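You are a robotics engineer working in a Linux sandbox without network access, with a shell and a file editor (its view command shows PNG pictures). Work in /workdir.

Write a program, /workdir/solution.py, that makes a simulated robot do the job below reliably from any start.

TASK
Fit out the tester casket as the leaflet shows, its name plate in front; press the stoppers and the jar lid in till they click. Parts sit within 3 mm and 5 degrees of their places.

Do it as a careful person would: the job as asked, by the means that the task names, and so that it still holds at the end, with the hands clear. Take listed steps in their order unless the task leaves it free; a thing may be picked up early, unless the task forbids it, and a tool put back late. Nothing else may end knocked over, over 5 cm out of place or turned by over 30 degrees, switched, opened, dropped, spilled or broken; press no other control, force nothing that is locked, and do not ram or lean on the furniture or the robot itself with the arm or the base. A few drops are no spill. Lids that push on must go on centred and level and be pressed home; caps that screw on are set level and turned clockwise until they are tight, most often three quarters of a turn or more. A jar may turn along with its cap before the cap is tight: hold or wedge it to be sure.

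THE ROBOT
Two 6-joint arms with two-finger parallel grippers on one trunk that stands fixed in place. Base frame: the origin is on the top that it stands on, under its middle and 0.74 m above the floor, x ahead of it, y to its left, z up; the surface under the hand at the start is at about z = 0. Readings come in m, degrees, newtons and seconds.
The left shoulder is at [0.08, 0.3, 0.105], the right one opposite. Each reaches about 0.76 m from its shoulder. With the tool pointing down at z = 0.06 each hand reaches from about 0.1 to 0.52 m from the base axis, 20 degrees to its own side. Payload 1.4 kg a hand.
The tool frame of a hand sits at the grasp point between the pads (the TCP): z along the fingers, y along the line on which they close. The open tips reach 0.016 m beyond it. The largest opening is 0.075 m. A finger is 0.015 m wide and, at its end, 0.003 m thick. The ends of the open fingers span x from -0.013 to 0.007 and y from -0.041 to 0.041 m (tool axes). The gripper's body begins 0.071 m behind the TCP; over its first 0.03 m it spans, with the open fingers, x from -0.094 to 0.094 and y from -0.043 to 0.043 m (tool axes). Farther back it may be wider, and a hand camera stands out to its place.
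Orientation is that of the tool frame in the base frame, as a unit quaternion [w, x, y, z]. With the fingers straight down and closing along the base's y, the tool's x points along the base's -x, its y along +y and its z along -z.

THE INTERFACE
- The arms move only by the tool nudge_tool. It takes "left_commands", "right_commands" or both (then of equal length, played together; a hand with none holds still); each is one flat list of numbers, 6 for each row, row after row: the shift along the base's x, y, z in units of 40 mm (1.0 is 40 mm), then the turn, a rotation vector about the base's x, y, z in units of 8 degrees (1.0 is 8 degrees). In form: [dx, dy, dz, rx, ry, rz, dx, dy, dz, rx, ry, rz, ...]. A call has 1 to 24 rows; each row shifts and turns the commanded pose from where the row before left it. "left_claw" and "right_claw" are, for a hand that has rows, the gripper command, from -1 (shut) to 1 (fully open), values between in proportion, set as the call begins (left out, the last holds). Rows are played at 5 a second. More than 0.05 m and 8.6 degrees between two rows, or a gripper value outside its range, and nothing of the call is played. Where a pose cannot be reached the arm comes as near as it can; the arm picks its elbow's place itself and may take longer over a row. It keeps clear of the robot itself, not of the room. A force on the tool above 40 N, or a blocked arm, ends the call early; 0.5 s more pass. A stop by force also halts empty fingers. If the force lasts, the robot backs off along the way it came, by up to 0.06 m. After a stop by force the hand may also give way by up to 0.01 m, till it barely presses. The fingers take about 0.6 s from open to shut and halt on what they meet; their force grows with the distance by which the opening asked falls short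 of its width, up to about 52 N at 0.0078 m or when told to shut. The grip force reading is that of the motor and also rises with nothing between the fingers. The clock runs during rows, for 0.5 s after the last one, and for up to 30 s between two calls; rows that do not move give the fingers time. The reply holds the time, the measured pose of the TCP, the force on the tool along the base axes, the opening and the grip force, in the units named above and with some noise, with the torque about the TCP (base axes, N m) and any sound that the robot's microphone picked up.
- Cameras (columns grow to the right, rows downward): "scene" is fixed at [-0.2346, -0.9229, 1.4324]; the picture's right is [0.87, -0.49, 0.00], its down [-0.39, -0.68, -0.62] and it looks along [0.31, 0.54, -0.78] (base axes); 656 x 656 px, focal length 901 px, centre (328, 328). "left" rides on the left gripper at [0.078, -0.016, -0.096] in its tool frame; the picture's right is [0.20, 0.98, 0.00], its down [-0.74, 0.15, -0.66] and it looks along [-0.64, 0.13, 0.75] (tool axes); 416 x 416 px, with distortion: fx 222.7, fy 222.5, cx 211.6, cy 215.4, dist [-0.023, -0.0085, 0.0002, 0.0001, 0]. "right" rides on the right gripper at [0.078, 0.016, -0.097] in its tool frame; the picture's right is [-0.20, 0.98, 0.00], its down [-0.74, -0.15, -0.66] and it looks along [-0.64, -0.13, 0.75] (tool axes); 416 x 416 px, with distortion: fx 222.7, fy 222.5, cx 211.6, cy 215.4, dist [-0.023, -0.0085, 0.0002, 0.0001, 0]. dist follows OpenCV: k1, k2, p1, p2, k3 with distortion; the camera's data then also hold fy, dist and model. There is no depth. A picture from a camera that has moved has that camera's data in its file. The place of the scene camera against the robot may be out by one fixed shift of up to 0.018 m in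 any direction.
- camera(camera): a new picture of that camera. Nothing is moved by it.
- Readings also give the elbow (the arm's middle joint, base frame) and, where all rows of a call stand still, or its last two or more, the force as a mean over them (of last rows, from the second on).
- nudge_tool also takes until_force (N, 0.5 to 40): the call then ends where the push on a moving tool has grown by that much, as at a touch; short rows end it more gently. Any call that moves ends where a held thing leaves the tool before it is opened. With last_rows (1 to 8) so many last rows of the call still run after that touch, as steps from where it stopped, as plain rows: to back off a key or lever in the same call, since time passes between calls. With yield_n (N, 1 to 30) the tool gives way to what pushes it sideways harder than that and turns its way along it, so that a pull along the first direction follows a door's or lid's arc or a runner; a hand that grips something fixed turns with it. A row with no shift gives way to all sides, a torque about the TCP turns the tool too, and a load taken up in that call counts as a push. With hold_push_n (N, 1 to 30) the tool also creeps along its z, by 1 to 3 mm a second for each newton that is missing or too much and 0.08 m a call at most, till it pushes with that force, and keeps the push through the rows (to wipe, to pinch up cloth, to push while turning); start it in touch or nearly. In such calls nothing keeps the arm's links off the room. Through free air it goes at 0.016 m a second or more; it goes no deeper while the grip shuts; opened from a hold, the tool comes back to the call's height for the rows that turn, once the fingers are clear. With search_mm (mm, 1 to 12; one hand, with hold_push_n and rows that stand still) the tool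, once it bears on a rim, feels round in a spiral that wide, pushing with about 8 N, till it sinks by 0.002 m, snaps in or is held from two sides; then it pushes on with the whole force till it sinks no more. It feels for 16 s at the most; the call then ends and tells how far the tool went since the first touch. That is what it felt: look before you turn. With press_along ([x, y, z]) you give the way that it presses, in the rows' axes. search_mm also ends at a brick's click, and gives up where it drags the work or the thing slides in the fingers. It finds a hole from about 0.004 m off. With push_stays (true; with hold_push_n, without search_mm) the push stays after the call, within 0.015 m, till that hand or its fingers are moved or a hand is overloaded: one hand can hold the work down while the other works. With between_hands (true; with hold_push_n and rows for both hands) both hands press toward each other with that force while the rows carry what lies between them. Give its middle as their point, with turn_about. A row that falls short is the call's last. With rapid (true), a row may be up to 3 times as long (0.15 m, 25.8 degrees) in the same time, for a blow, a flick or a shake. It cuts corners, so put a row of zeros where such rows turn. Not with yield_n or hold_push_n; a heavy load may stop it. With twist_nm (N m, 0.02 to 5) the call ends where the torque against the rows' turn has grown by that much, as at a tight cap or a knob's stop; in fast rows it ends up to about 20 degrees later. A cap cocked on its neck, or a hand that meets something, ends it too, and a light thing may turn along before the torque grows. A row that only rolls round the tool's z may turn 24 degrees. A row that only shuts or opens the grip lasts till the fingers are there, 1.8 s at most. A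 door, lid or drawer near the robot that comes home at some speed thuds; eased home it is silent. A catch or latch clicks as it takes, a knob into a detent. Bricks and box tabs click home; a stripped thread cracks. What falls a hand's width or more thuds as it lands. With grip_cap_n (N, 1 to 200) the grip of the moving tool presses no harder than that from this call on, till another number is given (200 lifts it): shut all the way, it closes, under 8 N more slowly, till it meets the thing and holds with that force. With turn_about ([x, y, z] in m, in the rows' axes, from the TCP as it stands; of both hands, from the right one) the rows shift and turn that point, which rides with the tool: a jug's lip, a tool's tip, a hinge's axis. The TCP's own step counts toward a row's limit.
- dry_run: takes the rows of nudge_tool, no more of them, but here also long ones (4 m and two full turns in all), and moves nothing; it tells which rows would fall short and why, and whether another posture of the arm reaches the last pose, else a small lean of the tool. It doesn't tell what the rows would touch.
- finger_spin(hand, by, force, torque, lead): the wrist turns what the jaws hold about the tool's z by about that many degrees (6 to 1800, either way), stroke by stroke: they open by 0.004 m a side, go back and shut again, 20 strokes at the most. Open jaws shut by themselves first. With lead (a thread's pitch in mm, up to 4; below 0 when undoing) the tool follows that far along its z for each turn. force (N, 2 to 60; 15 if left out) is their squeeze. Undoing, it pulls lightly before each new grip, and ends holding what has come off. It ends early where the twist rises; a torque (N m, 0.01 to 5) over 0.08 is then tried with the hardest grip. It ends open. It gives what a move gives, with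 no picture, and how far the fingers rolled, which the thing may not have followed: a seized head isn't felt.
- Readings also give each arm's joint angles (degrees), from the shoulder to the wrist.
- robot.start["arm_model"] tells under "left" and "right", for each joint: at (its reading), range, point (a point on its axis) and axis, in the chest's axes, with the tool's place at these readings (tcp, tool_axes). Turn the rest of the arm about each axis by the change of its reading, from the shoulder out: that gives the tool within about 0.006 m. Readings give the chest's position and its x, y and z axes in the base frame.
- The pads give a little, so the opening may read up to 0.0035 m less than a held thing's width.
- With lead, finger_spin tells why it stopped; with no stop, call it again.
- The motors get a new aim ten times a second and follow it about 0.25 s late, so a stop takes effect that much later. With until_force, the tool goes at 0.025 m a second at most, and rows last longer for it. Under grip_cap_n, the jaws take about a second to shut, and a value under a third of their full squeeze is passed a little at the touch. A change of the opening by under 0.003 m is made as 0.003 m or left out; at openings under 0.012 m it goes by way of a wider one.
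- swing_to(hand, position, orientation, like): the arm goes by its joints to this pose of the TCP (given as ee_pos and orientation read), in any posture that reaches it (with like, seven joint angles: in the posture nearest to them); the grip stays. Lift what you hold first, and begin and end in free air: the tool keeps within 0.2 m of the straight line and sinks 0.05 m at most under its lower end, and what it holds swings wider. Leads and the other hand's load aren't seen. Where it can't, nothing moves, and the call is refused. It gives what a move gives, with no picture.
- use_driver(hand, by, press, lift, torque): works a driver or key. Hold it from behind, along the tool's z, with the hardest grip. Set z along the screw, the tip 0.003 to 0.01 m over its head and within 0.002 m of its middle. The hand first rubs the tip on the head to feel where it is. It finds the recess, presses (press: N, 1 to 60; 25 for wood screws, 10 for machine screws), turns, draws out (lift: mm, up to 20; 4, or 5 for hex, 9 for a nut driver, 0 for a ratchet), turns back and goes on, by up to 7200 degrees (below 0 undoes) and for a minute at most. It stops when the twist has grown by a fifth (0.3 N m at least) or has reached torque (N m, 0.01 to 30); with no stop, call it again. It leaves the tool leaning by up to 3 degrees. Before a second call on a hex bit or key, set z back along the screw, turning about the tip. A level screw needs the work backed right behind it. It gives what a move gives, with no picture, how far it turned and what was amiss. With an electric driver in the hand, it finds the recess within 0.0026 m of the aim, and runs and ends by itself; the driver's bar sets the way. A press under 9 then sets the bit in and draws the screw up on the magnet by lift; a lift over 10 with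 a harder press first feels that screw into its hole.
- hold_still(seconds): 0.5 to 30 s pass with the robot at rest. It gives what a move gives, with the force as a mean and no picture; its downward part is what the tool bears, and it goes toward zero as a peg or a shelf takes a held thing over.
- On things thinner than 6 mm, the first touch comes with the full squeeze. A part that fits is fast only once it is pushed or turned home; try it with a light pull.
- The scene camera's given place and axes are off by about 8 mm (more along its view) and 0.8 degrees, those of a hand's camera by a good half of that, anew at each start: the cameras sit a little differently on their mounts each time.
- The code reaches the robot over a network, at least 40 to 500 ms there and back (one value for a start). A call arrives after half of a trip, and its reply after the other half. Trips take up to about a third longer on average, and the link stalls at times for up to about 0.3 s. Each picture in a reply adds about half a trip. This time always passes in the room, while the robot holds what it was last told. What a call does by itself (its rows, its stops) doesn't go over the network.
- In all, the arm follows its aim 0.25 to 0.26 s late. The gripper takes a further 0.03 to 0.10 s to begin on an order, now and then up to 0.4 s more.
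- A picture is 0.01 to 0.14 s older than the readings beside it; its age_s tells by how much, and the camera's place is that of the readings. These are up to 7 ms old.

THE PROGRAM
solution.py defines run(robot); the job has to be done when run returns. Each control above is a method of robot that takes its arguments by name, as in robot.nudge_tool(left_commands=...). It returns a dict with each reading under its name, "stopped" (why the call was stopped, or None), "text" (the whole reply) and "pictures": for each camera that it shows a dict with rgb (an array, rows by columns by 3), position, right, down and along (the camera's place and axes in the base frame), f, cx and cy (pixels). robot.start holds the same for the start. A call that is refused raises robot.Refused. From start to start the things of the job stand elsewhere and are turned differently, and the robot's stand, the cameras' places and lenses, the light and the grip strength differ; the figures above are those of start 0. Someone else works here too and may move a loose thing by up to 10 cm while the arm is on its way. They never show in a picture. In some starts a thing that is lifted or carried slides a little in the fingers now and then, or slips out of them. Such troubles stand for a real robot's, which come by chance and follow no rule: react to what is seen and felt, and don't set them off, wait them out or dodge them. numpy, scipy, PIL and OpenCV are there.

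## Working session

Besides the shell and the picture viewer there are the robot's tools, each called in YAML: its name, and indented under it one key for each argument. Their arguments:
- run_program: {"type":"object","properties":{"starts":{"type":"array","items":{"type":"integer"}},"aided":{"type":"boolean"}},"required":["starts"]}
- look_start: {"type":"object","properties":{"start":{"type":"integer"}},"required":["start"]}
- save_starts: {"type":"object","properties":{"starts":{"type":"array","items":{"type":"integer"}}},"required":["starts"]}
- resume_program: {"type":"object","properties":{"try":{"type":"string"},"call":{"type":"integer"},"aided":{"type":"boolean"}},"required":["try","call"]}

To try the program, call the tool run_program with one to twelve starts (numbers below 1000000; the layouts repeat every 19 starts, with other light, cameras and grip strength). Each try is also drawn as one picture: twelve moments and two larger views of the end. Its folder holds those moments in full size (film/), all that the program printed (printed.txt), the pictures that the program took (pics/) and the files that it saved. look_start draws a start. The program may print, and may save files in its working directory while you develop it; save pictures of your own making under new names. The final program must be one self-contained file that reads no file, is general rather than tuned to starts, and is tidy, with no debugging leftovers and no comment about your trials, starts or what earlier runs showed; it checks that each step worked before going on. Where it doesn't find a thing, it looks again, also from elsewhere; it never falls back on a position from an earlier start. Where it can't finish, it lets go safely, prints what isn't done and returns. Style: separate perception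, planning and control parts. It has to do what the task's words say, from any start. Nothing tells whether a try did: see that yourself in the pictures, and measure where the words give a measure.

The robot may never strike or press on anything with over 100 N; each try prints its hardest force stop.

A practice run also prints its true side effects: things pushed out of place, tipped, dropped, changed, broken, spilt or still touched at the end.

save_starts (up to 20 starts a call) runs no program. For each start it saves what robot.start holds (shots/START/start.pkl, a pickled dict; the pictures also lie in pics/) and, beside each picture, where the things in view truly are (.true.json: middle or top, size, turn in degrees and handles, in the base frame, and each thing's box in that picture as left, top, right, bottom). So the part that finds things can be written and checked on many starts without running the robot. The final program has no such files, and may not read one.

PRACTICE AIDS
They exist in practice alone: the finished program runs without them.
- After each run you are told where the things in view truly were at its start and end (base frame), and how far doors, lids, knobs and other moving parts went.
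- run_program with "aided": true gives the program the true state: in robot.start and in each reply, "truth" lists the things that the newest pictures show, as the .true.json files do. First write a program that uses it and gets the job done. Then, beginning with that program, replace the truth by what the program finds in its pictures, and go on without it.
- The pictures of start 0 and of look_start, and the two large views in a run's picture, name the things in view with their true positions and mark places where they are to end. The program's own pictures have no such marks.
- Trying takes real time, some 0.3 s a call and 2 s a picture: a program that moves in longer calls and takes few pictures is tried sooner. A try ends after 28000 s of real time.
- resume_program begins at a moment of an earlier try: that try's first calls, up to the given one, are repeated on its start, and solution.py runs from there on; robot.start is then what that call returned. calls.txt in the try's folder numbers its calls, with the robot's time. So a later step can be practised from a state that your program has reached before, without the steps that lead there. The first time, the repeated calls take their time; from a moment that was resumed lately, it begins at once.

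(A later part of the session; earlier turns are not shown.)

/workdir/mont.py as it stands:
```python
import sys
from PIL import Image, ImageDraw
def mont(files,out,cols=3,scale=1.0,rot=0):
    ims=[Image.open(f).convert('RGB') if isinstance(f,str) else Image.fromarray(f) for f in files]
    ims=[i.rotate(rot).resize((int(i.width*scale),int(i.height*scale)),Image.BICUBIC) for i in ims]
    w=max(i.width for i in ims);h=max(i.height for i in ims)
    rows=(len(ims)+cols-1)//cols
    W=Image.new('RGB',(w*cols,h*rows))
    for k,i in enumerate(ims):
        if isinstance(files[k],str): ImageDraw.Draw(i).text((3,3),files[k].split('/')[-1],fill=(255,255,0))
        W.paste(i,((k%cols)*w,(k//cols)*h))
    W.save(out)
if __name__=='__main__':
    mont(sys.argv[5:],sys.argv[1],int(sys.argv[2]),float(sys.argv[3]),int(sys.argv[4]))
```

View /workdir/v/a.png

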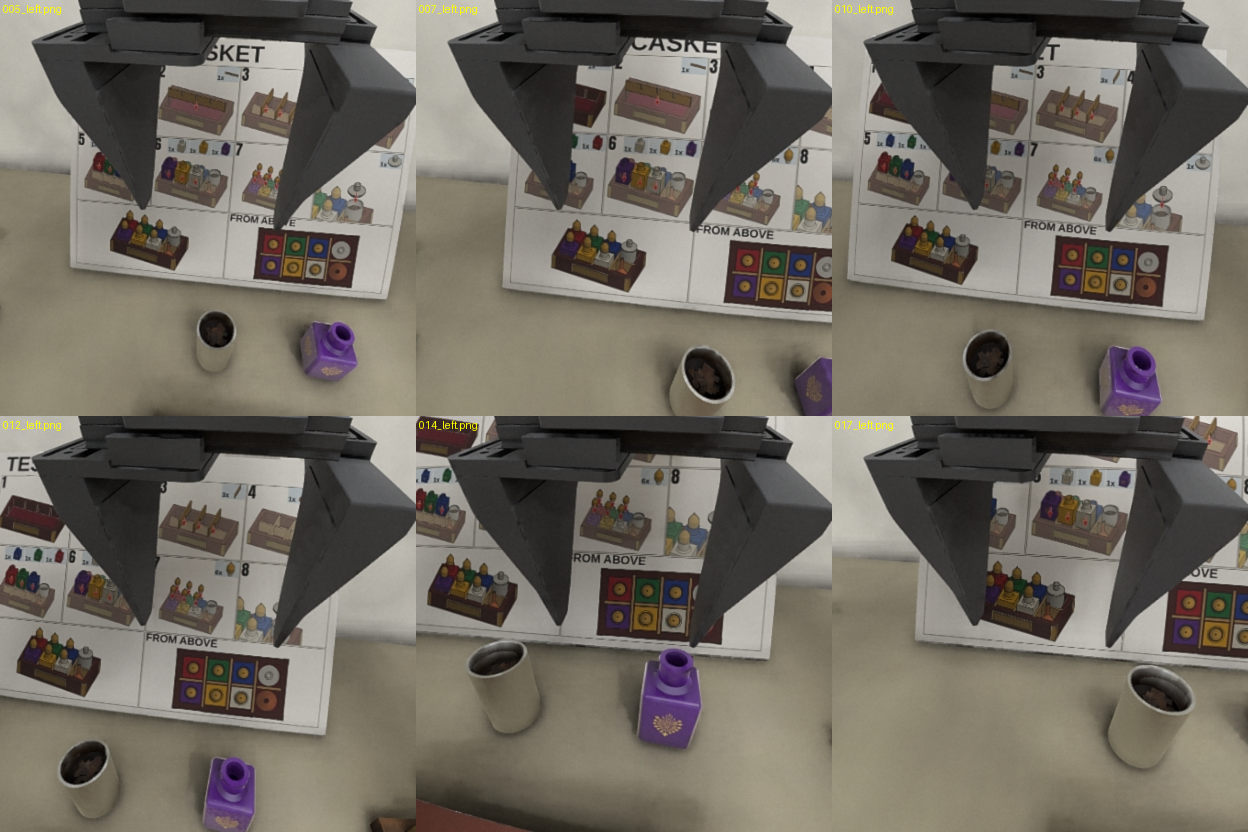

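```bash
cd /workdir
python3 - <<'EOF'
import pickle,numpy as np
from scipy.spatial.transform import Rotation as Rot
np.set_printoptions(precision=4,suppress=True,linewidth=160)
for s in (0,5,12):
  d=pickle.load(open(f'/workdir/shots/{s}/start.pkl','rb'))
  for h in ('left','right'):
    m=d['arm_model'][h]
    # express at zero
    T=np.eye(4); pts=[];axs=[]
    q0=np.array([0,0,0,90,90,90,0.])
    for i in range(7):
        a=np.array(m['axis'][i]);p=np.array(m['point'][i])
        pts.append(T[:3,:3]@p+T[:3,3]);axs.append(T[:3,:3]@a)
        if i==2: continue
        R=Rot.from_rotvec(a/np.linalg.norm(a)*np.radians(q0[i]-m['at'][i])).as_matrix()
        E=np.eye(4);E[:3,:3]=R;E[:3,3]=p-R@p
        T=T@E
    print(s,h,d['chest position']); print(np.c_[pts,axs]) if s==0 else print(np.array(pts)[[0,6]].ravel())
    print('tcp',T[:3,:3]@m['tcp']+T[:3,3], (T[:3,:3]@np.array(m['tool_axes']).T).ravel())
for s in range(19):
  d=pickle.load(open(f'/workdir/shots/{s}/start.pkl','rb'))
  out=[]
  for h in ('left','right'):
    q=d[h+'_orientation'];R=Rot.from_quat([q[1],q[2],q[3],q[0]]).as_matrix();p=d['pictures'][h]
    out.append(f"{R.T@(p['position']-d[h+'_ee_pos'])} {R.T@p['along']} f {p['f']} {p['cx']} {p['cy']} {p['dist'][:2]}")
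  print(s,d['arm_model']['left']['point'][0],out[0], d['pictures']['scene'].get('dist'))
EOF
```

```text
0 left [-0.0, 0.0001, 0.1049]
[[ 0.06    0.3    -0.0409  0.      0.     -1.    ]
 [ 0.08    0.3     0.     -0.      1.      0.    ]
 [ 0.08    0.3     0.      0.      0.      0.    ]
 [ 0.08    0.2999  0.264  -0.      1.     -0.    ]
 [ 0.325   0.3     0.324  -0.      1.     -0.    ]
 [ 0.3645  0.3     0.25    1.      0.      0.    ]
 [ 0.325   0.3     0.2147  0.      0.0001  1.    ]]
tcp [0.281  0.3    0.0837] [-1.      0.     -0.     -0.      1.     -0.0001  0.     -0.0001 -1.    ]
0 right [-0.0, 0.0001, 0.1049]
[[ 0.06   -0.3    -0.0409  0.      0.      1.    ]
 [ 0.08   -0.3     0.     -0.0001  1.      0.    ]
 [ 0.08   -0.3     0.      0.      0.      0.    ]
 [ 0.0799 -0.3     0.2641 -0.0001  1.     -0.    ]
 [ 0.3249 -0.3     0.324  -0.0001  1.     -0.    ]
 [ 0.3645 -0.3     0.25   -1.     -0.0001 -0.0001]
 [ 0.325  -0.3     0.2148  0.0002 -0.0001 -1.    ]]
tcp [ 0.281  -0.3     0.0837] [-1.     -0.0001  0.0002 -0.0002  1.     -0.0001 -0.0002 -0.0001 -1.    ]
5 left [0.0001, -0.0, 0.1049]
[ 0.06    0.3    -0.0409  0.325   0.3     0.2147]
tcp [0.281  0.3    0.0838] [-1.      0.0001  0.0002  0.0001  1.     -0.     -0.0001 -0.     -1.    ]
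5 right [0.0001, -0.0, 0.1049]
[ 0.06   -0.3    -0.0409  0.325  -0.2999  0.2147]
tcp [ 0.281  -0.3     0.0837] [-1.     -0.0001  0.     -0.0001  1.      0.0001 -0.      0.0001 -1.    ]
12 left [-0.0001, 0.0, 0.105]
[ 0.06    0.3    -0.0409  0.325   0.3     0.2147]
tcp [0.2809 0.3    0.0837] [-1.     -0.     -0.     -0.      1.     -0.     -0.     -0.0001 -1.    ]
12 right [-0.0001, 0.0, 0.105]
[ 0.06   -0.3    -0.0409  0.325  -0.3     0.2148]
tcp [ 0.281  -0.3     0.0838] [-1.     -0.     -0.      0.      1.     -0.0001  0.     -0.0001 -1.    ]
0 [0.06, 0.3, -0.0409] [ 0.078  -0.0153 -0.0966] [-0.6436  0.1317  0.7539] f 222.7 211.6 215.4 [-0.023  -0.0085] None
1 [0.06, 0.3, -0.0409] [ 0.0783 -0.0169 -0.0967] [-0.6432  0.1327  0.7542] f 222.7 211.6 215.4 [-0.023  -0.0085] None
2 [0.06, 0.3, -0.0409] [ 0.0771 -0.0169 -0.0966] [-0.6436  0.1331  0.7536] f 222.7 211.6 215.4 [-0.023  -0.0085] None
3 [0.06, 0.3, -0.0409] [ 0.078  -0.0169 -0.0965] [-0.644   0.1337  0.7533] f 222.7 211.6 215.4 [-0.023  -0.0085] None
4 [0.06, 0.3, -0.0409] [ 0.0791 -0.0161 -0.0967] [-0.6436  0.1348  0.7534] f 222.7 211.6 215.4 [-0.023  -0.0085] None
5 [0.06, 0.3, -0.0409] [ 0.0778 -0.0161 -0.0964] [-0.6437  0.1337  0.7536] f 222.7 211.6 215.4 [-0.023  -0.0085] None
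6 [0.06, 0.3, -0.0409] [ 0.0787 -0.0167 -0.0965] [-0.6442  0.1323  0.7533] f 222.7 211.6 215.4 [-0.023  -0.0085] None
7 [0.06, 0.3, -0.0409] [ 0.0783 -0.0168 -0.0964] [-0.6442  0.1321  0.7535] f 222.7 211.6 215.4 [-0.023  -0.0085] None
8 [0.06, 0.3, -0.0409] [ 0.0776 -0.016  -0.0965] [-0.6432  0.1352  0.7538] f 222.7 211.6 215.4 [-0.023  -0.0085] None
9 [0.06, 0.3, -0.0409] [ 0.0776 -0.0167 -0.0967] [-0.6426  0.1329  0.7546] f 222.7 211.6 215.4 [-0.023  -0.0085] None
10 [0.06, 0.3, -0.0409] [ 0.0779 -0.017  -0.097 ] [-0.6418  0.1335  0.7551] f 222.7 211.6 215.4 [-0.023  -0.0085] None
11 [0.06, 0.3, -0.0409] [ 0.0783 -0.0156 -0.0965] [-0.6433  0.135   0.7537] f 222.7 211.6 215.4 [-0.023  -0.0085] None
12 [0.06, 0.3, -0.0409] [ 0.0788 -0.0164 -0.0966] [-0.6422  0.1318  0.7551] f 222.7 211.6 215.4 [-0.023  -0.0085] None
13 [0.06, 0.3, -0.0409] [ 0.0778 -0.0165 -0.0966] [-0.6433  0.1336  0.7539] f 222.7 211.6 215.4 [-0.023  -0.0085] None
14 [0.06, 0.3, -0.0409] [ 0.0778 -0.0155 -0.0968] [-0.6434  0.1316  0.7541] f 222.7 211.6 215.4 [-0.023  -0.0085] None
15 [0.06, 0.3, -0.0409] [ 0.0774 -0.0164 -0.0966] [-0.6442  0.134   0.753 ] f 222.7 211.6 215.4 [-0.023  -0.0085] None
16 [0.06, 0.3, -0.0409] [ 0.0783 -0.0155 -0.0967] [-0.6429  0.1353  0.754 ] f 222.7 211.6 215.4 [-0.023  -0.0085] None
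17 [0.06, 0.3, -0.0409] [ 0.0775 -0.0155 -0.0967] [-0.6442  0.1326  0.7533] f 222.7 211.6 215.4 [-0.023  -0.0085] None
18 [0.06, 0.3, -0.0409] [ 0.0778 -0.0167 -0.0966] [-0.6441  0.135   0.7529] f 222.7 211.6 215.4 [-0.023  -0.0085] None
```

```bash
cd /workdir; mkdir -p dev; cat > dev/kin.py <<'EOF'
import numpy as np
from scipy.spatial.transform import Rotation as Rot
np.set_printoptions(precision=4,suppress=True,linewidth=170)
def q2R(q): return Rot.from_quat([q[1],q[2],q[3],q[0]]).as_matrix()
def R2q(R):
    x,y,z,w=Rot.from_matrix(R).as_quat(); return [float(w),float(x),float(y),float(z)]
DOWN=np.diag([-1.,1,-1])
def Rz(a): return Rot.from_euler('z',a,degrees=True).as_matrix()
def Ry(a): return Rot.from_euler('y',a,degrees=True).as_matrix()
def Rx(a): return Rot.from_euler('x',a,degrees=True).as_matrix()
def pose(R,p):
    T=np.eye(4);T[:3,:3]=R;T[:3,3]=p;return T
def rv(R): return Rot.from_matrix(R).as_rotvec(degrees=True)
SIDE={'left':1,'right':-1}
LIM=np.array([[-148,173],[-88,118],[2,175],[-88,88],[2,178],[-118,118.]])
Q0=np.array([0,0,90,90,90,0.])
def fk(h,q):
    s=SIDE[h]
    pts=np.array([[.06,.3*s,0],[.08,.3*s,.105],[.08,.3*s,.369],[.325,.3*s,.429],[.325,.3*s,.355],[.325,.3*s,.32]])
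    axs=np.array([[0,0,-s],[0,1,0],[0,1,0],[0,1,0],[s,0,0],[0,0,s]],float)
    T=np.eye(4)
    for p,a,d in zip(pts,axs,np.radians(np.array(q)-Q0)):
        R=Rot.from_rotvec(a*d).as_matrix(); T=T@pose(R,p-R@p)
    return T@pose(DOWN,[.281,.3*s,.1887])
L1=.264;L2=np.hypot(.245,.06);A2=np.degrees(np.arctan2(.06,.245))
def ik(h,T):
    s=SIDE[h];R=T[:3,:3];W=T[:3,3]+R@[-.044,0,-.1663]
    d=W-[.06,.3*s,.105]; az=np.degrees(np.arctan2(d[1],d[0]))
    M=Rz(-az)@R@DOWN   # = Ry(pitch) Rx(b) Rz(c)
    pitch,b,c=Rot.from_matrix(M).as_euler('YXZ',degrees=True)
    r=np.hypot(d[0],d[1])-.02+.074*np.sin(np.radians(pitch)); z=d[2]+.074*np.cos(np.radians(pitch))
    D=np.hypot(r,z); ce=(D*D-L1*L1-L2*L2)/(2*L1*L2)
    if abs(ce)>1: return None
    e=np.degrees(np.arccos(ce)); q2=np.degrees(np.arctan2(r,z)-np.arctan2(L2*np.sin(np.radians(e)),L1+L2*np.cos(np.radians(e))))
    q4=e+A2
    return np.array([-s*az,q2,q4,180+pitch-q2-q4,90+s*b,s*c])
def margin(h,T):
    q=ik(h,T)
    return -99 if q is None else float(np.min(np.minimum(q-LIM[:,0],LIM[:,1]-q)))
def joints(r,h): return np.delete(np.array(r[h+'_joint angles']),2)
def meas(r,h): return pose(q2R(r[h+'_orientation']),r[h+'_ee_pos'])
if __name__=='__main__':
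    import pickle
    d=pickle.load(open('/workdir/shots/0/start.pkl','rb'))
    for h in SIDE:
        print(joints(d,h),ik(h,meas(d,h)),fk(h,joints(d,h))[:3,3],d[h+'_ee_pos'])
        q=np.array([20,30,70,40,60,50.]);print(ik(h,fk(h,q)))
    for pitch in (0,-15,-30,15,30):
      print('pitch',pitch)
      for z in (0.0,0.05,0.1,0.15,0.2,0.25,0.3):
        ok=[x for x in np.arange(0.06,0.9,0.01) if margin('left',pose(Ry(pitch)@DOWN,[x,.3,z]))>1]
        print(z,(round(ok[0]-.06,2),round(ok[-1]-.06,2)) if ok else None,end='; ')
      print()
EOF
python3 dev/kin.py
```

```text
[ 0.5 24.9 73.9 81.5 89.6  0.5] [ 0.482  24.8856 73.8645 81.4759 89.6541  0.5959] [0.3972 0.2955 0.1262] [0.3974, 0.2957, 0.1264]
[20. 30. 70. 40. 60. 50.]
[ 0.5 25.2 73.  82.9 89.5  0.4] [ 0.4609 25.2152 72.9438 82.9832 89.5325  0.4563] [ 0.3948 -0.2953  0.1289] [0.3947, -0.2956, 0.1291]
[20. 30. 70. 40. 60. 50.]
pitch 0
0.0 (np.float64(0.0), np.float64(0.47)); 0.05 (np.float64(0.0), np.float64(0.44)); 0.1 (np.float64(0.04), np.float64(0.4)); 0.15 (np.float64(0.11), np.float64(0.33)); 0.2 None; 0.25 None; 0.3 None; 
pitch -15
0.0 (np.float64(0.01), np.float64(0.53)); 0.05 (np.float64(0.02), np.float64(0.52)); 0.1 (np.float64(0.04), np.float64(0.49)); 0.15 (np.float64(0.08), np.float64(0.46)); 0.2 (np.float64(0.14), np.float64(0.39)); 0.25 None; 0.3 None; 
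pitch -30
0.0 (np.float64(0.07), np.float64(0.6)); 0.05 (np.float64(0.05), np.float64(0.58)); 0.1 (np.float64(0.05), np.float64(0.56)); 0.15 (np.float64(0.06), np.float64(0.53)); 0.2 (np.float64(0.09), np.float64(0.5)); 0.25 (np.float64(0.14), np.float64(0.45)); 0.3 (np.float64(0.25), np.float64(0.33)); 
pitch 15
0.0 (np.float64(0.0), np.float64(0.39)); 0.05 (np.float64(0.0), np.float64(0.35)); 0.1 (np.float64(0.05), np.float64(0.28)); 0.15 None; 0.2 None; 0.25 None; 0.3 None; 
pitch 30
0.0 (np.float64(0.0), np.float64(0.3)); 0.05 (np.float64(0.0), np.float64(0.25)); 0.1 None; 0.15 None; 0.2 None; 0.25 None; 0.3 None; 
```

```bash
cd /workdir; cat > dev/ctl.py <<'EOF'
from kin import *
import pickle
class Bot:
    def __init__(s,robot):
        s.r=robot; s.last=robot.start; s.cmd={h:meas(robot.start,h) for h in SIDE}; s.shots=[]; s.truth=robot.start.get('truth')
    def rows(s,h,path):
        out=[];T=s.cmd[h]
        for P in path:
            out+=list((P[:3,3]-T[:3,3])/.04)+list(rv(P[:3,:3]@T[:3,:3].T)/8);T=P
        return [float(x) for x in out]
    def play(s,h,path,rest=2,quiet=False,**kw):
        path=list(path)+[path[-1]]*rest
        for i in range(0,len(path),24):
            r=s.r.nudge_tool(**{h+'_commands':s.rows(h,path[i:i+24])},**kw); s.cmd[h]=path[i:i+24][-1]; s.last=r
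            extra={k:v for k,v in r.items() if k not in s.r.start and 'joints allow' not in k}
            if r['stopped'] or extra: print('   !!',r['stopped'],extra)
            if r['stopped']: break
        M=meas(r,h);C=s.cmd[h]
        if not quiet: print(f"{r['time_s']:.1f}",h,'cmd',C[:3,3],'dp',np.round((M[:3,3]-C[:3,3])*1e3,1),'dr',np.round(rv(M[:3,:3]@C[:3,:3].T),1),'dq',np.round(joints(r,h)-ik(h,C),1),'F',r[h+'_ft_force'],r[h+'_grip_width'],r[h+'_grasp_force'])
        return r
    def line(s,h,T,step=.03,turn=7,**kw):
        A=s.cmd[h];dp=T[:3,3]-A[:3,3];w=rv(T[:3,:3]@A[:3,:3].T)
        n=int(max(1,np.ceil(np.linalg.norm(dp)/step),np.ceil(np.linalg.norm(w)/turn)))
        path=[pose(Rot.from_rotvec(w*k/n,degrees=True).as_matrix()@A[:3,:3],A[:3,3]+dp*k/n) for k in range(1,n+1)]
        m=min(margin(h,P) for P in path)
        if m<1: print('  margin',m)
        return s.play(h,path,**kw)
    def jmove(s,h,T,**kw):
        q0=ik(h,s.cmd[h]);q1=ik(h,T)
        if margin(h,T)<1: print('unreachable',T[:3,3],q1); return None
        for n in range(1,80):
            path=[fk(h,q0+(q1-q0)*k/n) for k in range(1,n+1)]
            rw=np.array(s.rows(h,path)).reshape(-1,6)
            if np.linalg.norm(rw[:,:3],axis=1).max()<1.1 and np.linalg.norm(rw[:,3:],axis=1).max()<1.03: break
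        return s.play(h,path,**kw)
    def shot(s,h,tag=''):
        c=s.r.camera(camera=h);p=c['pictures'][h]
        s.truth=c.get('truth')
        s.shots.append(dict(cam=h,tag=tag,pic=p,read={k:v for k,v in s.last.items() if k not in('pictures','text','truth')},cmd={k:v.copy() for k,v in s.cmd.items()},truth=s.truth))
        return p
    def save(s): pickle.dump(s.shots,open('shots.pkl','wb'))
def tool(yaw=0,pitch=0,az=None):
    az=yaw if az is None else az
    return Rz(az)@Ry(pitch)@Rz(yaw-az)@DOWN
def view(h,target,dist,yaw,pitch=0):
    R=tool(yaw,pitch);s=SIDE[h]
    c=np.array([.078,-.016*s,-.0965]);a=np.array([-.64+.17,.133*s,.754+.13]);a/=np.linalg.norm(a)
    return pose(R,np.array(target)-R@(c+a*dist))
EOF
cat > solution.py <<'EOF'
import sys; sys.path.insert(0,'/workdir/dev')
from ctl import *
def run(robot):
    b=Bot(robot)
    b.play('left',[b.cmd['left']]); b.play('right',[b.cmd['right']])
    c=[0.3,0.1,0.03]
    for yaw,pitch,d in [(0,0,.22),(-30,0,.22),(-60,0,.22),(-90,0,.22),(-120,0,.22),(-150,0,.22),(-90,0,.19),(-45,0,.19),(0,0,.19),(40,0,.2),(0,-15,.26),(-45,-15,.28),(-90,-15,.26),(0,10,.2),(-45,10,.2),(0,0,.22)]:
        T=view('left',c,d,yaw,pitch)
        if T[2,3]<0.085: T[2,3]=.085
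        if b.jmove('left',T): b.shot('left','casket')
    # leaflet close-ups
    for y in (0.17,0.07,-0.03):
        if b.jmove('left',pose(tool(-15,-50),[.5,y,.26])): b.shot('left','leaflet')
    # gripper views
    b.jmove('left',pose(tool(-90,-50),[.3,.1,.2]))
    for yaw in (0,45,90,135):
        b.jmove('right',pose(tool(yaw,0),[.28,-.1,.12])); b.shot('left','gripper'); b.shot('scene','gripper')
    b.jmove('left',pose(tool(0,0),[.3,.3,.12]))
    for tgt,yaw,d in [([.38,-.184,.02],0,.2),([.38,-.184,.02],45,.18),([.426,-.184,.02],0,.16),([.33,-.187,.02],0,.15),([.24,-.355,.01],0,.14),([.24,-.355,.01],40,.13),([.25,-.2,.01],0,.2)]:
        if b.jmove('right',view('right',tgt,d,yaw,0)): b.shot('right','rack')
        b.jmove('right',pose(b.cmd['right'][:3,:3],b.cmd['right'][:3,3]*[1,1,0]+[0,0,.09]),quiet=True)
    b.save()
EOF
```

```text
(no output)
```

run_program:
  starts: [14]

```text
start 14: the program ran to its end; ended at 83 s after 73 calls; force stops 0; side effects: none; picture: runs/004_start14/film.png
truly, at the start (base frame, m): tester casket middle [0.3, 0.1, 0.021], turned -90.0 degrees; long divider middle [0.426, -0.184, 0.022], turned -88.0 degrees; short divider middle [0.376, -0.134, 0.022], turned -88.0 degrees; short divider middle [0.38, -0.238, 0.022], turned -88.0 degrees; short divider middle [0.33, -0.187, 0.022], turned -88.0 degrees; red decanter middle [0.239, 0.237, 0.032], turned -42.0 degrees; green decanter middle [0.493, 0.524, 0.032], turned -112.0 degrees; purple decanter middle [0.431, 0.04, 0.032], turned -93.0 degrees; yellow decanter middle [0.236, 0.359, 0.032], turned -147.0 degrees; white decanter middle [0.123, 0.151, 0.032], turned 113.0 degrees; oudh jar middle [0.421, 0.149, 0.028], turned -142.0 degrees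; decanter stopper middle [0.183, -0.151, 0.009], turned 160.0 degrees; decanter stopper middle [0.136, -0.004, 0.009], turned 92.0 degrees; decanter stopper middle [0.223, 0.144, 0.009], turned 121.0 degrees; decanter stopper middle [0.24, -0.355, 0.009], turned 113.0 degrees; decanter stopper middle [0.48, -0.163, 0.009], turned 123.0 degrees
truly, at the end (base frame, m): tester casket middle [0.3, 0.1, 0.021], turned -90.0 degrees; long divider middle [0.426, -0.184, 0.022], turned -88.0 degrees; short divider middle [0.376, -0.134, 0.022], turned -88.0 degrees; short divider middle [0.38, -0.238, 0.022], turned -88.0 degrees; short divider middle [0.33, -0.187, 0.022], turned -88.0 degrees; red decanter middle [0.239, 0.237, 0.032], turned -42.0 degrees; green decanter middle [0.493, 0.524, 0.032], turned -112.0 degrees; blue decanter middle [0.318, 0.549, 0.032], turned 119.0 degrees; purple decanter middle [0.431, 0.04, 0.032], turned -93.0 degrees; yellow decanter middle [0.236, 0.359, 0.032], turned -147.0 degrees; white decanter middle [0.123, 0.151, 0.032], turned 113.0 degrees; oudh jar middle [0.421, 0.149, 0.028], turned -142.0 degrees; copper funnel middle [0.158, 0.394, 0.028], turned -127.0 degrees; decanter stopper middle [0.183, -0.151, 0.009], turned 160.0 degrees; decanter stopper middle [0.136, -0.004, 0.009], turned 92.0 degrees; decanter stopper middle [0.223, 0.144, 0.009], turned 121.0 degrees
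58, 1.43]}
57.8 left cmd [0.3  0.3  0.12] dp [-1.2 -0.3  0.9] dr [-0.5 -0.6 -0.7] dq [ 0.  -0.8  0.5 -0.3 -0.4 -0.7] F [-2.7, -1.0, -2.0] 0.075 0.0
   !! None {'left_mean force': [-2.38, -0.78, -1.27], 'right_mean force': [-4.52, -1.73, -1.55]}
62.2 right cmd [ 0.3649 -0.1737  0.0986] dp [-3.6  0.1  0.6] dr [-0.2  0.   0.8] dq [ 0.3 -0.6  0.8 -0.1  0.1 -0.4] F [-4.6, -1.0, -1.7] 0.075 0.0
   !! None {'left_mean force': [-2.3, -0.79, -1.25], 'right_mean force': [0.4, 0.67, 2.14]}
   !! None {'left_mean force': [-2.27, -0.63, -1.18], 'right_mean force': [1.16, 0.32, 1.69]}
65.6 right cmd [ 0.3705 -0.1826  0.081 ] dp [ 1.4 -1.4  4.6] dr [ 0.3 -1.  -0.6] dq [-0.3 -0.9  0.1 -0.2  0.1  0.3] F [0.5, 0.2, 1.4] 0.075 0.1
   !! None {'left_mean force': [-2.29, -0.6, -0.99], 'right_mean force': [-4.86, -2.05, -2.8]}
   !! None {'left_mean force': [-2.32, -0.21, -1.29], 'right_mean force': [-8.41, -1.96, -2.32]}
69.0 right cmd [ 0.4295 -0.1789  0.0635] dp [-1.8  0.   2.6] dr [ 0.1 -0.5  0.8] dq [ 0.2 -0.9  0.8 -0.3  0.1 -0.6] F [-6.3, -1.4, -1.5] 0.075 0.1
   !! None {'left_mean force': [-2.13, -0.42, -0.84], 'right_mean force': [-8.82, -2.85, -2.96]}
   !! None {'left_mean force': [-2.36, -0.28, -0.8], 'right_mean force': [5.27, 0.56, 0.42]}
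71.8 right cmd [ 0.3382 -0.1832  0.0548] dp [ 2.8 -1.8 -2.9] dr [-0.1  0.3  0.3] dq [-0.4  1.  -0.6  0.   0.  -0.7] F [5.3, 1.3, 0.6] 0.075 0.0
   !! None {'left_mean force': [-2.24, -0.37, -1.18], 'right_mean force': [-1.69, -1.14, -2.73]}
   !! None {'left_mean force': [-2.27, -0.59, -0.85], 'right_mean force': [4.5, -0.07, 0.52]}
75.0 right cmd [ 0.2528 -0.3526  0.036 ] dp [ 4.2 -1.1 -3.2] dr [-0.3  0.3  0. ] dq [ 0.2  1.6 -0.7 -0.6  0.4  0.2] F [3.5, -0.5, 0.7] 0.075 0.0
   !! None {'left_mean force': [-2.34, -0.8, -0.9], 'right_mean force': [0.32, 0.27, -2.27]}
   !! None {'left_mean force': [-1.82, -0.54, -0.51], 'right_mean force': [3.86, -0.99, 0.58]}
78.4 right cmd [ 0.2527 -0.3429  0.0273] dp [ 0.8 -3.1  0.2] dr [-0.  -0.  -0.7] dq [-0.8  0.2 -0.2 -0.   0.  -0.1] F [3.1, -1.0, 0.9] 0.075 0.0
   !! None {'left_mean force': [-1.8, -0.17, -1.22], 'right_mean force': [-0.74, -0.05, -2.78]}
   !! None {'left_mean force': [-1.88, -0.2, -0.85], 'right_mean force': [-2.85, -2.19, -1.53]}
81.8 right cmd [ 0.2349 -0.1897  0.0886] dp [-3.3 -0.4  0.3] dr [-0.   0.3  0.3] dq [ 0.3 -0.4  0.3  0.3 -0.2 -0.1] F [-2.3, -3.3, -0.8] 0.075 0.0
   !! None {'left_mean force': [-2.07, -0.33, -0.59], 'right_mean force': [-3.42, -2.56, -2.58]}
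```

```bash
cd /workdir; sed -i "s/and 'joints allow' not in k/and 'joints allow' not in k and 'mean force' not in k/" dev/ctl.py; grep -v "mean force" runs/004_start14/printed.txt | head -28; python3 - <<'EOF'
import pickle,sys
from mont import mont
S=pickle.load(open('runs/004_start14/shots.pkl','rb'))
mont([s['pic']['rgb'] for s in S if s['tag']=='casket'][:12],'v/a.png',4,.85,180)
mont([s['pic']['rgb'] for s in S if s['tag']=='leaflet'],'v/b.png',3,1.4,180)
mont([s['pic']['rgb'] for s in S if s['tag']=='gripper' and s['cam']=='left'],'v/c.png',2,1.4,180)
mont([s['pic']['rgb'] for s in S if s['tag']=='rack'][:6],'v/d.png',3,1.2,180)
EOF
```

```text
1.2 left cmd [0.3973 0.2954 0.125 ] dp [ 0.1 -0.3  0. ] dr [-0.  -0.  -0.1] dq [-0.  -0.   0.1 -0.1 -0.1 -0.1] F [-0.4, 0.3, 0.6] 0.075 0.0
2.3 right cmd [ 0.3959 -0.2959  0.1243] dp [0.  0.2 0. ] dr [0. 0. 0.] dq [ 0.1 -0.1  0.1 -0.1  0.1  0. ] F [-0.1, -0.3, -0.6] 0.075 0.0
4.5 left cmd [0.2756 0.087  0.1261] dp [-1.1 -4.3 -2.1] dr [-0.2  0.7 -0.2] dq [ 0.4  0.9 -0.5 -0.  -0.6  0.2] F [3.7, -2.4, 1.4] 0.075 0.0
6.3 left cmd [0.2724 0.101  0.1261] dp [ 1.7 -1.9 -2.5] dr [-0.1  0.5  0.6] dq [-0.2  0.8 -0.3 -0.1 -0.4  0.4] F [3.3, -2.7, 2.5] 0.075 0.2
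8.2 left cmd [0.2766 0.1146 0.1261] dp [ 0.8 -0.1 -1.7] dr [0.2 0.7 0.5] dq [-0.3  0.7 -0.4  0.3 -0.2  0.2] F [2.7, -1.9, 1.5] 0.075 0.0
10.0 left cmd [0.287  0.1244 0.1261] dp [ 0.6 -0.1 -0.8] dr [0.2 0.5 0.3] dq [-0.1  0.5 -0.3  0.2 -0.2  0.2] F [1.6, -1.1, 0.7] 0.075 0.1
11.8 left cmd [0.301  0.1276 0.1261] dp [ 0.3 -0.6  0.1] dr [0.1 0.5 0.3] dq [-0.1  0.5 -0.7  0.4 -0.2  0.2] F [2.6, -2.7, 0.6] 0.075 0.0
13.6 left cmd [0.3146 0.1234 0.1261] dp [ 0.1 -1.8 -0.1] dr [ 0.1  0.3 -0.1] dq [ 0.2  0.6 -0.7  0.4 -0.2  0.1] F [2.2, -3.2, 2.3] 0.075 0.0
16.3 left cmd [0.291  0.1104 0.0998] dp [-1.3  3.4  0.2] dr [-0.   0.3 -0.2] dq [-0.3 -0.5  0.6  0.2 -0.2 -0.5] F [-1.9, 2.7, -0.7] 0.075 0.1
18.5 left cmd [0.2863 0.101  0.0998] dp [-3.   0.6 -0.1] dr [-0.2  0.1 -0.9] dq [ 0.2 -0.7  0.9 -0.3 -0.2 -0.7] F [-3.5, 2.5, -1.9] 0.075 0.0
20.8 left cmd [0.2896 0.091  0.0998] dp [-1.8  0.5 -0.2] dr [-0.3 -0.  -0.6] dq [ 0.  -0.5  0.7 -0.3 -0.2 -0.5] F [-1.8, 0.6, -0.6] 0.075 0.0
22.8 left cmd [0.2951 0.0824 0.1086] dp [ 2.2 -2.8 -1.4] dr [-0.4 -0.2 -0.8] dq [ 0.1  0.5 -0.4 -0.6 -0.2 -0.9] F [3.0, -2.7, 0.7] 0.075 0.1
25.0 left cmd [0.2245 0.0818 0.1455] dp [-1.7 -1.  -1. ] dr [-0.   0.7  0.3] dq [ 0.   0.3 -0.1  0.3 -0.5  0.4] F [2.7, -1.8, 1.5] 0.075 0.1
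27.3 left cmd [0.2223 0.1482 0.16  ] dp [-0.8 -0.7  0.8] dr [ 0.4 -0.1 -0. ] dq [ 0.6  0.1 -0.3  0.3  0.6  0.5] F [2.0, -3.2, 3.0] 0.075 0.1
29.5 left cmd [0.2818 0.1755 0.1455] dp [-0.9  0.2 -1. ] dr [ 0.1 -0.1  0.2] dq [ 0.1 -0.2  0.4 -0.3  0.2  0.3] F [-3.7, -0.3, -2.2] 0.075 0.0
33.0 left cmd [0.2988 0.0897 0.11  ] dp [-0.2  0.2  0.2] dr [-0.4 -0.1 -0.1] dq [-0.1 -0.5  0.5 -0.5 -0.2 -0.2] F [-4.9, 3.7, -1.6] 0.075 0.0
35.2 left cmd [0.2918 0.0935 0.11  ] dp [-1.7  0.4  0.7] dr [-0.6 -0.2  0.7] dq [-0.1 -1.   1.1 -0.7 -0.5  0.4] F [-3.8, 4.1, -2.0] 0.075 0.2
37.4 left cmd [0.2756 0.087  0.1261] dp [-0.8 -1.4 -1.4] dr [ 0.2  0.3 -0.8] dq [ 0.3  0.6 -0.4  0.2  0.  -0.5] F [3.6, -3.2, 1.8] 0.075 0.1
40.1 left cmd [0.5  0.17 0.26] dp [-1.4 -5.1 -7.1] dr [ 0.2  1.9 -0.1] dq [ 0.6  1.3 -1.   1.5  0.1  0.6] F [-1.1, 0.4, -2.5] 0.075 0.1
41.7 left cmd [0.5  0.07 0.26] dp [-1.6 -1.2  0.6] dr [-0.4 -0.5 -0.5] dq [ 0.1 -1.   1.7 -1.3 -0.4 -0.1] F [-3.7, 3.5, -3.7] 0.075 0.1
unreachable [ 0.5  -0.03  0.26] None
45.0 left cmd [0.3 0.1 0.2] dp [ 3.1 -1.6 -1.1] dr [ 0.2 -0.2  0.4] dq [ 0.3  0.5 -0.1 -0.8  0.4  0.5] F [3.5, -1.1, 2.4] 0.075 0.1
47.1 right cmd [ 0.28 -0.1   0.12] dp [ 3.  -0.8 -2.1] dr [-0.1  0.7  0.2] dq [-0.5  1.  -0.6  0.2 -0.4 -0.8] F [5.5, 3.4, 2.4] 0.075 0.1
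49.4 right cmd [ 0.28 -0.1   0.12] dp [-0.9 -2.4  0.1] dr [ 0.1  0.  -0.4] dq [-0.3 -0.6  0.7 -0.2 -0.1  0.2] F [-2.8, -3.3, -2.3] 0.075 0.0
51.8 right cmd [ 0.28 -0.1   0.12] dp [ 1.8  0.5 -1.2] dr [-0.1  0.2 -0.6] dq [-0.3  0.7 -0.4  0.1 -0.1  0.4] F [2.8, 2.0, 0.8] 0.075 0.1
54.1 right cmd [ 0.28 -0.1   0.12] dp [ 2.2  0.6 -1.1] dr [-0.2  0.2 -0.5] dq [-0.3  0.7 -0.5  0.  -0.1  0.3] F [5.2, 5.1, 2.4] 0.075 0.1
57.8 left cmd [0.3  0.3  0.12] dp [-1.2 -0.3  0.9] dr [-0.5 -0.6 -0.7] dq [ 0.  -0.8  0.5 -0.3 -0.4 -0.7] F [-2.7, -1.0, -2.0] 0.075 0.0
62.2 right cmd [ 0.3649 -0.1737  0.0986] dp [-3.6  0.1  0.6] dr [-0.2  0.   0.8] dq [ 0.3 -0.6  0.8 -0.1  0.1 -0.4] F [-4.6, -1.0, -1.7] 0.075 0.0
```

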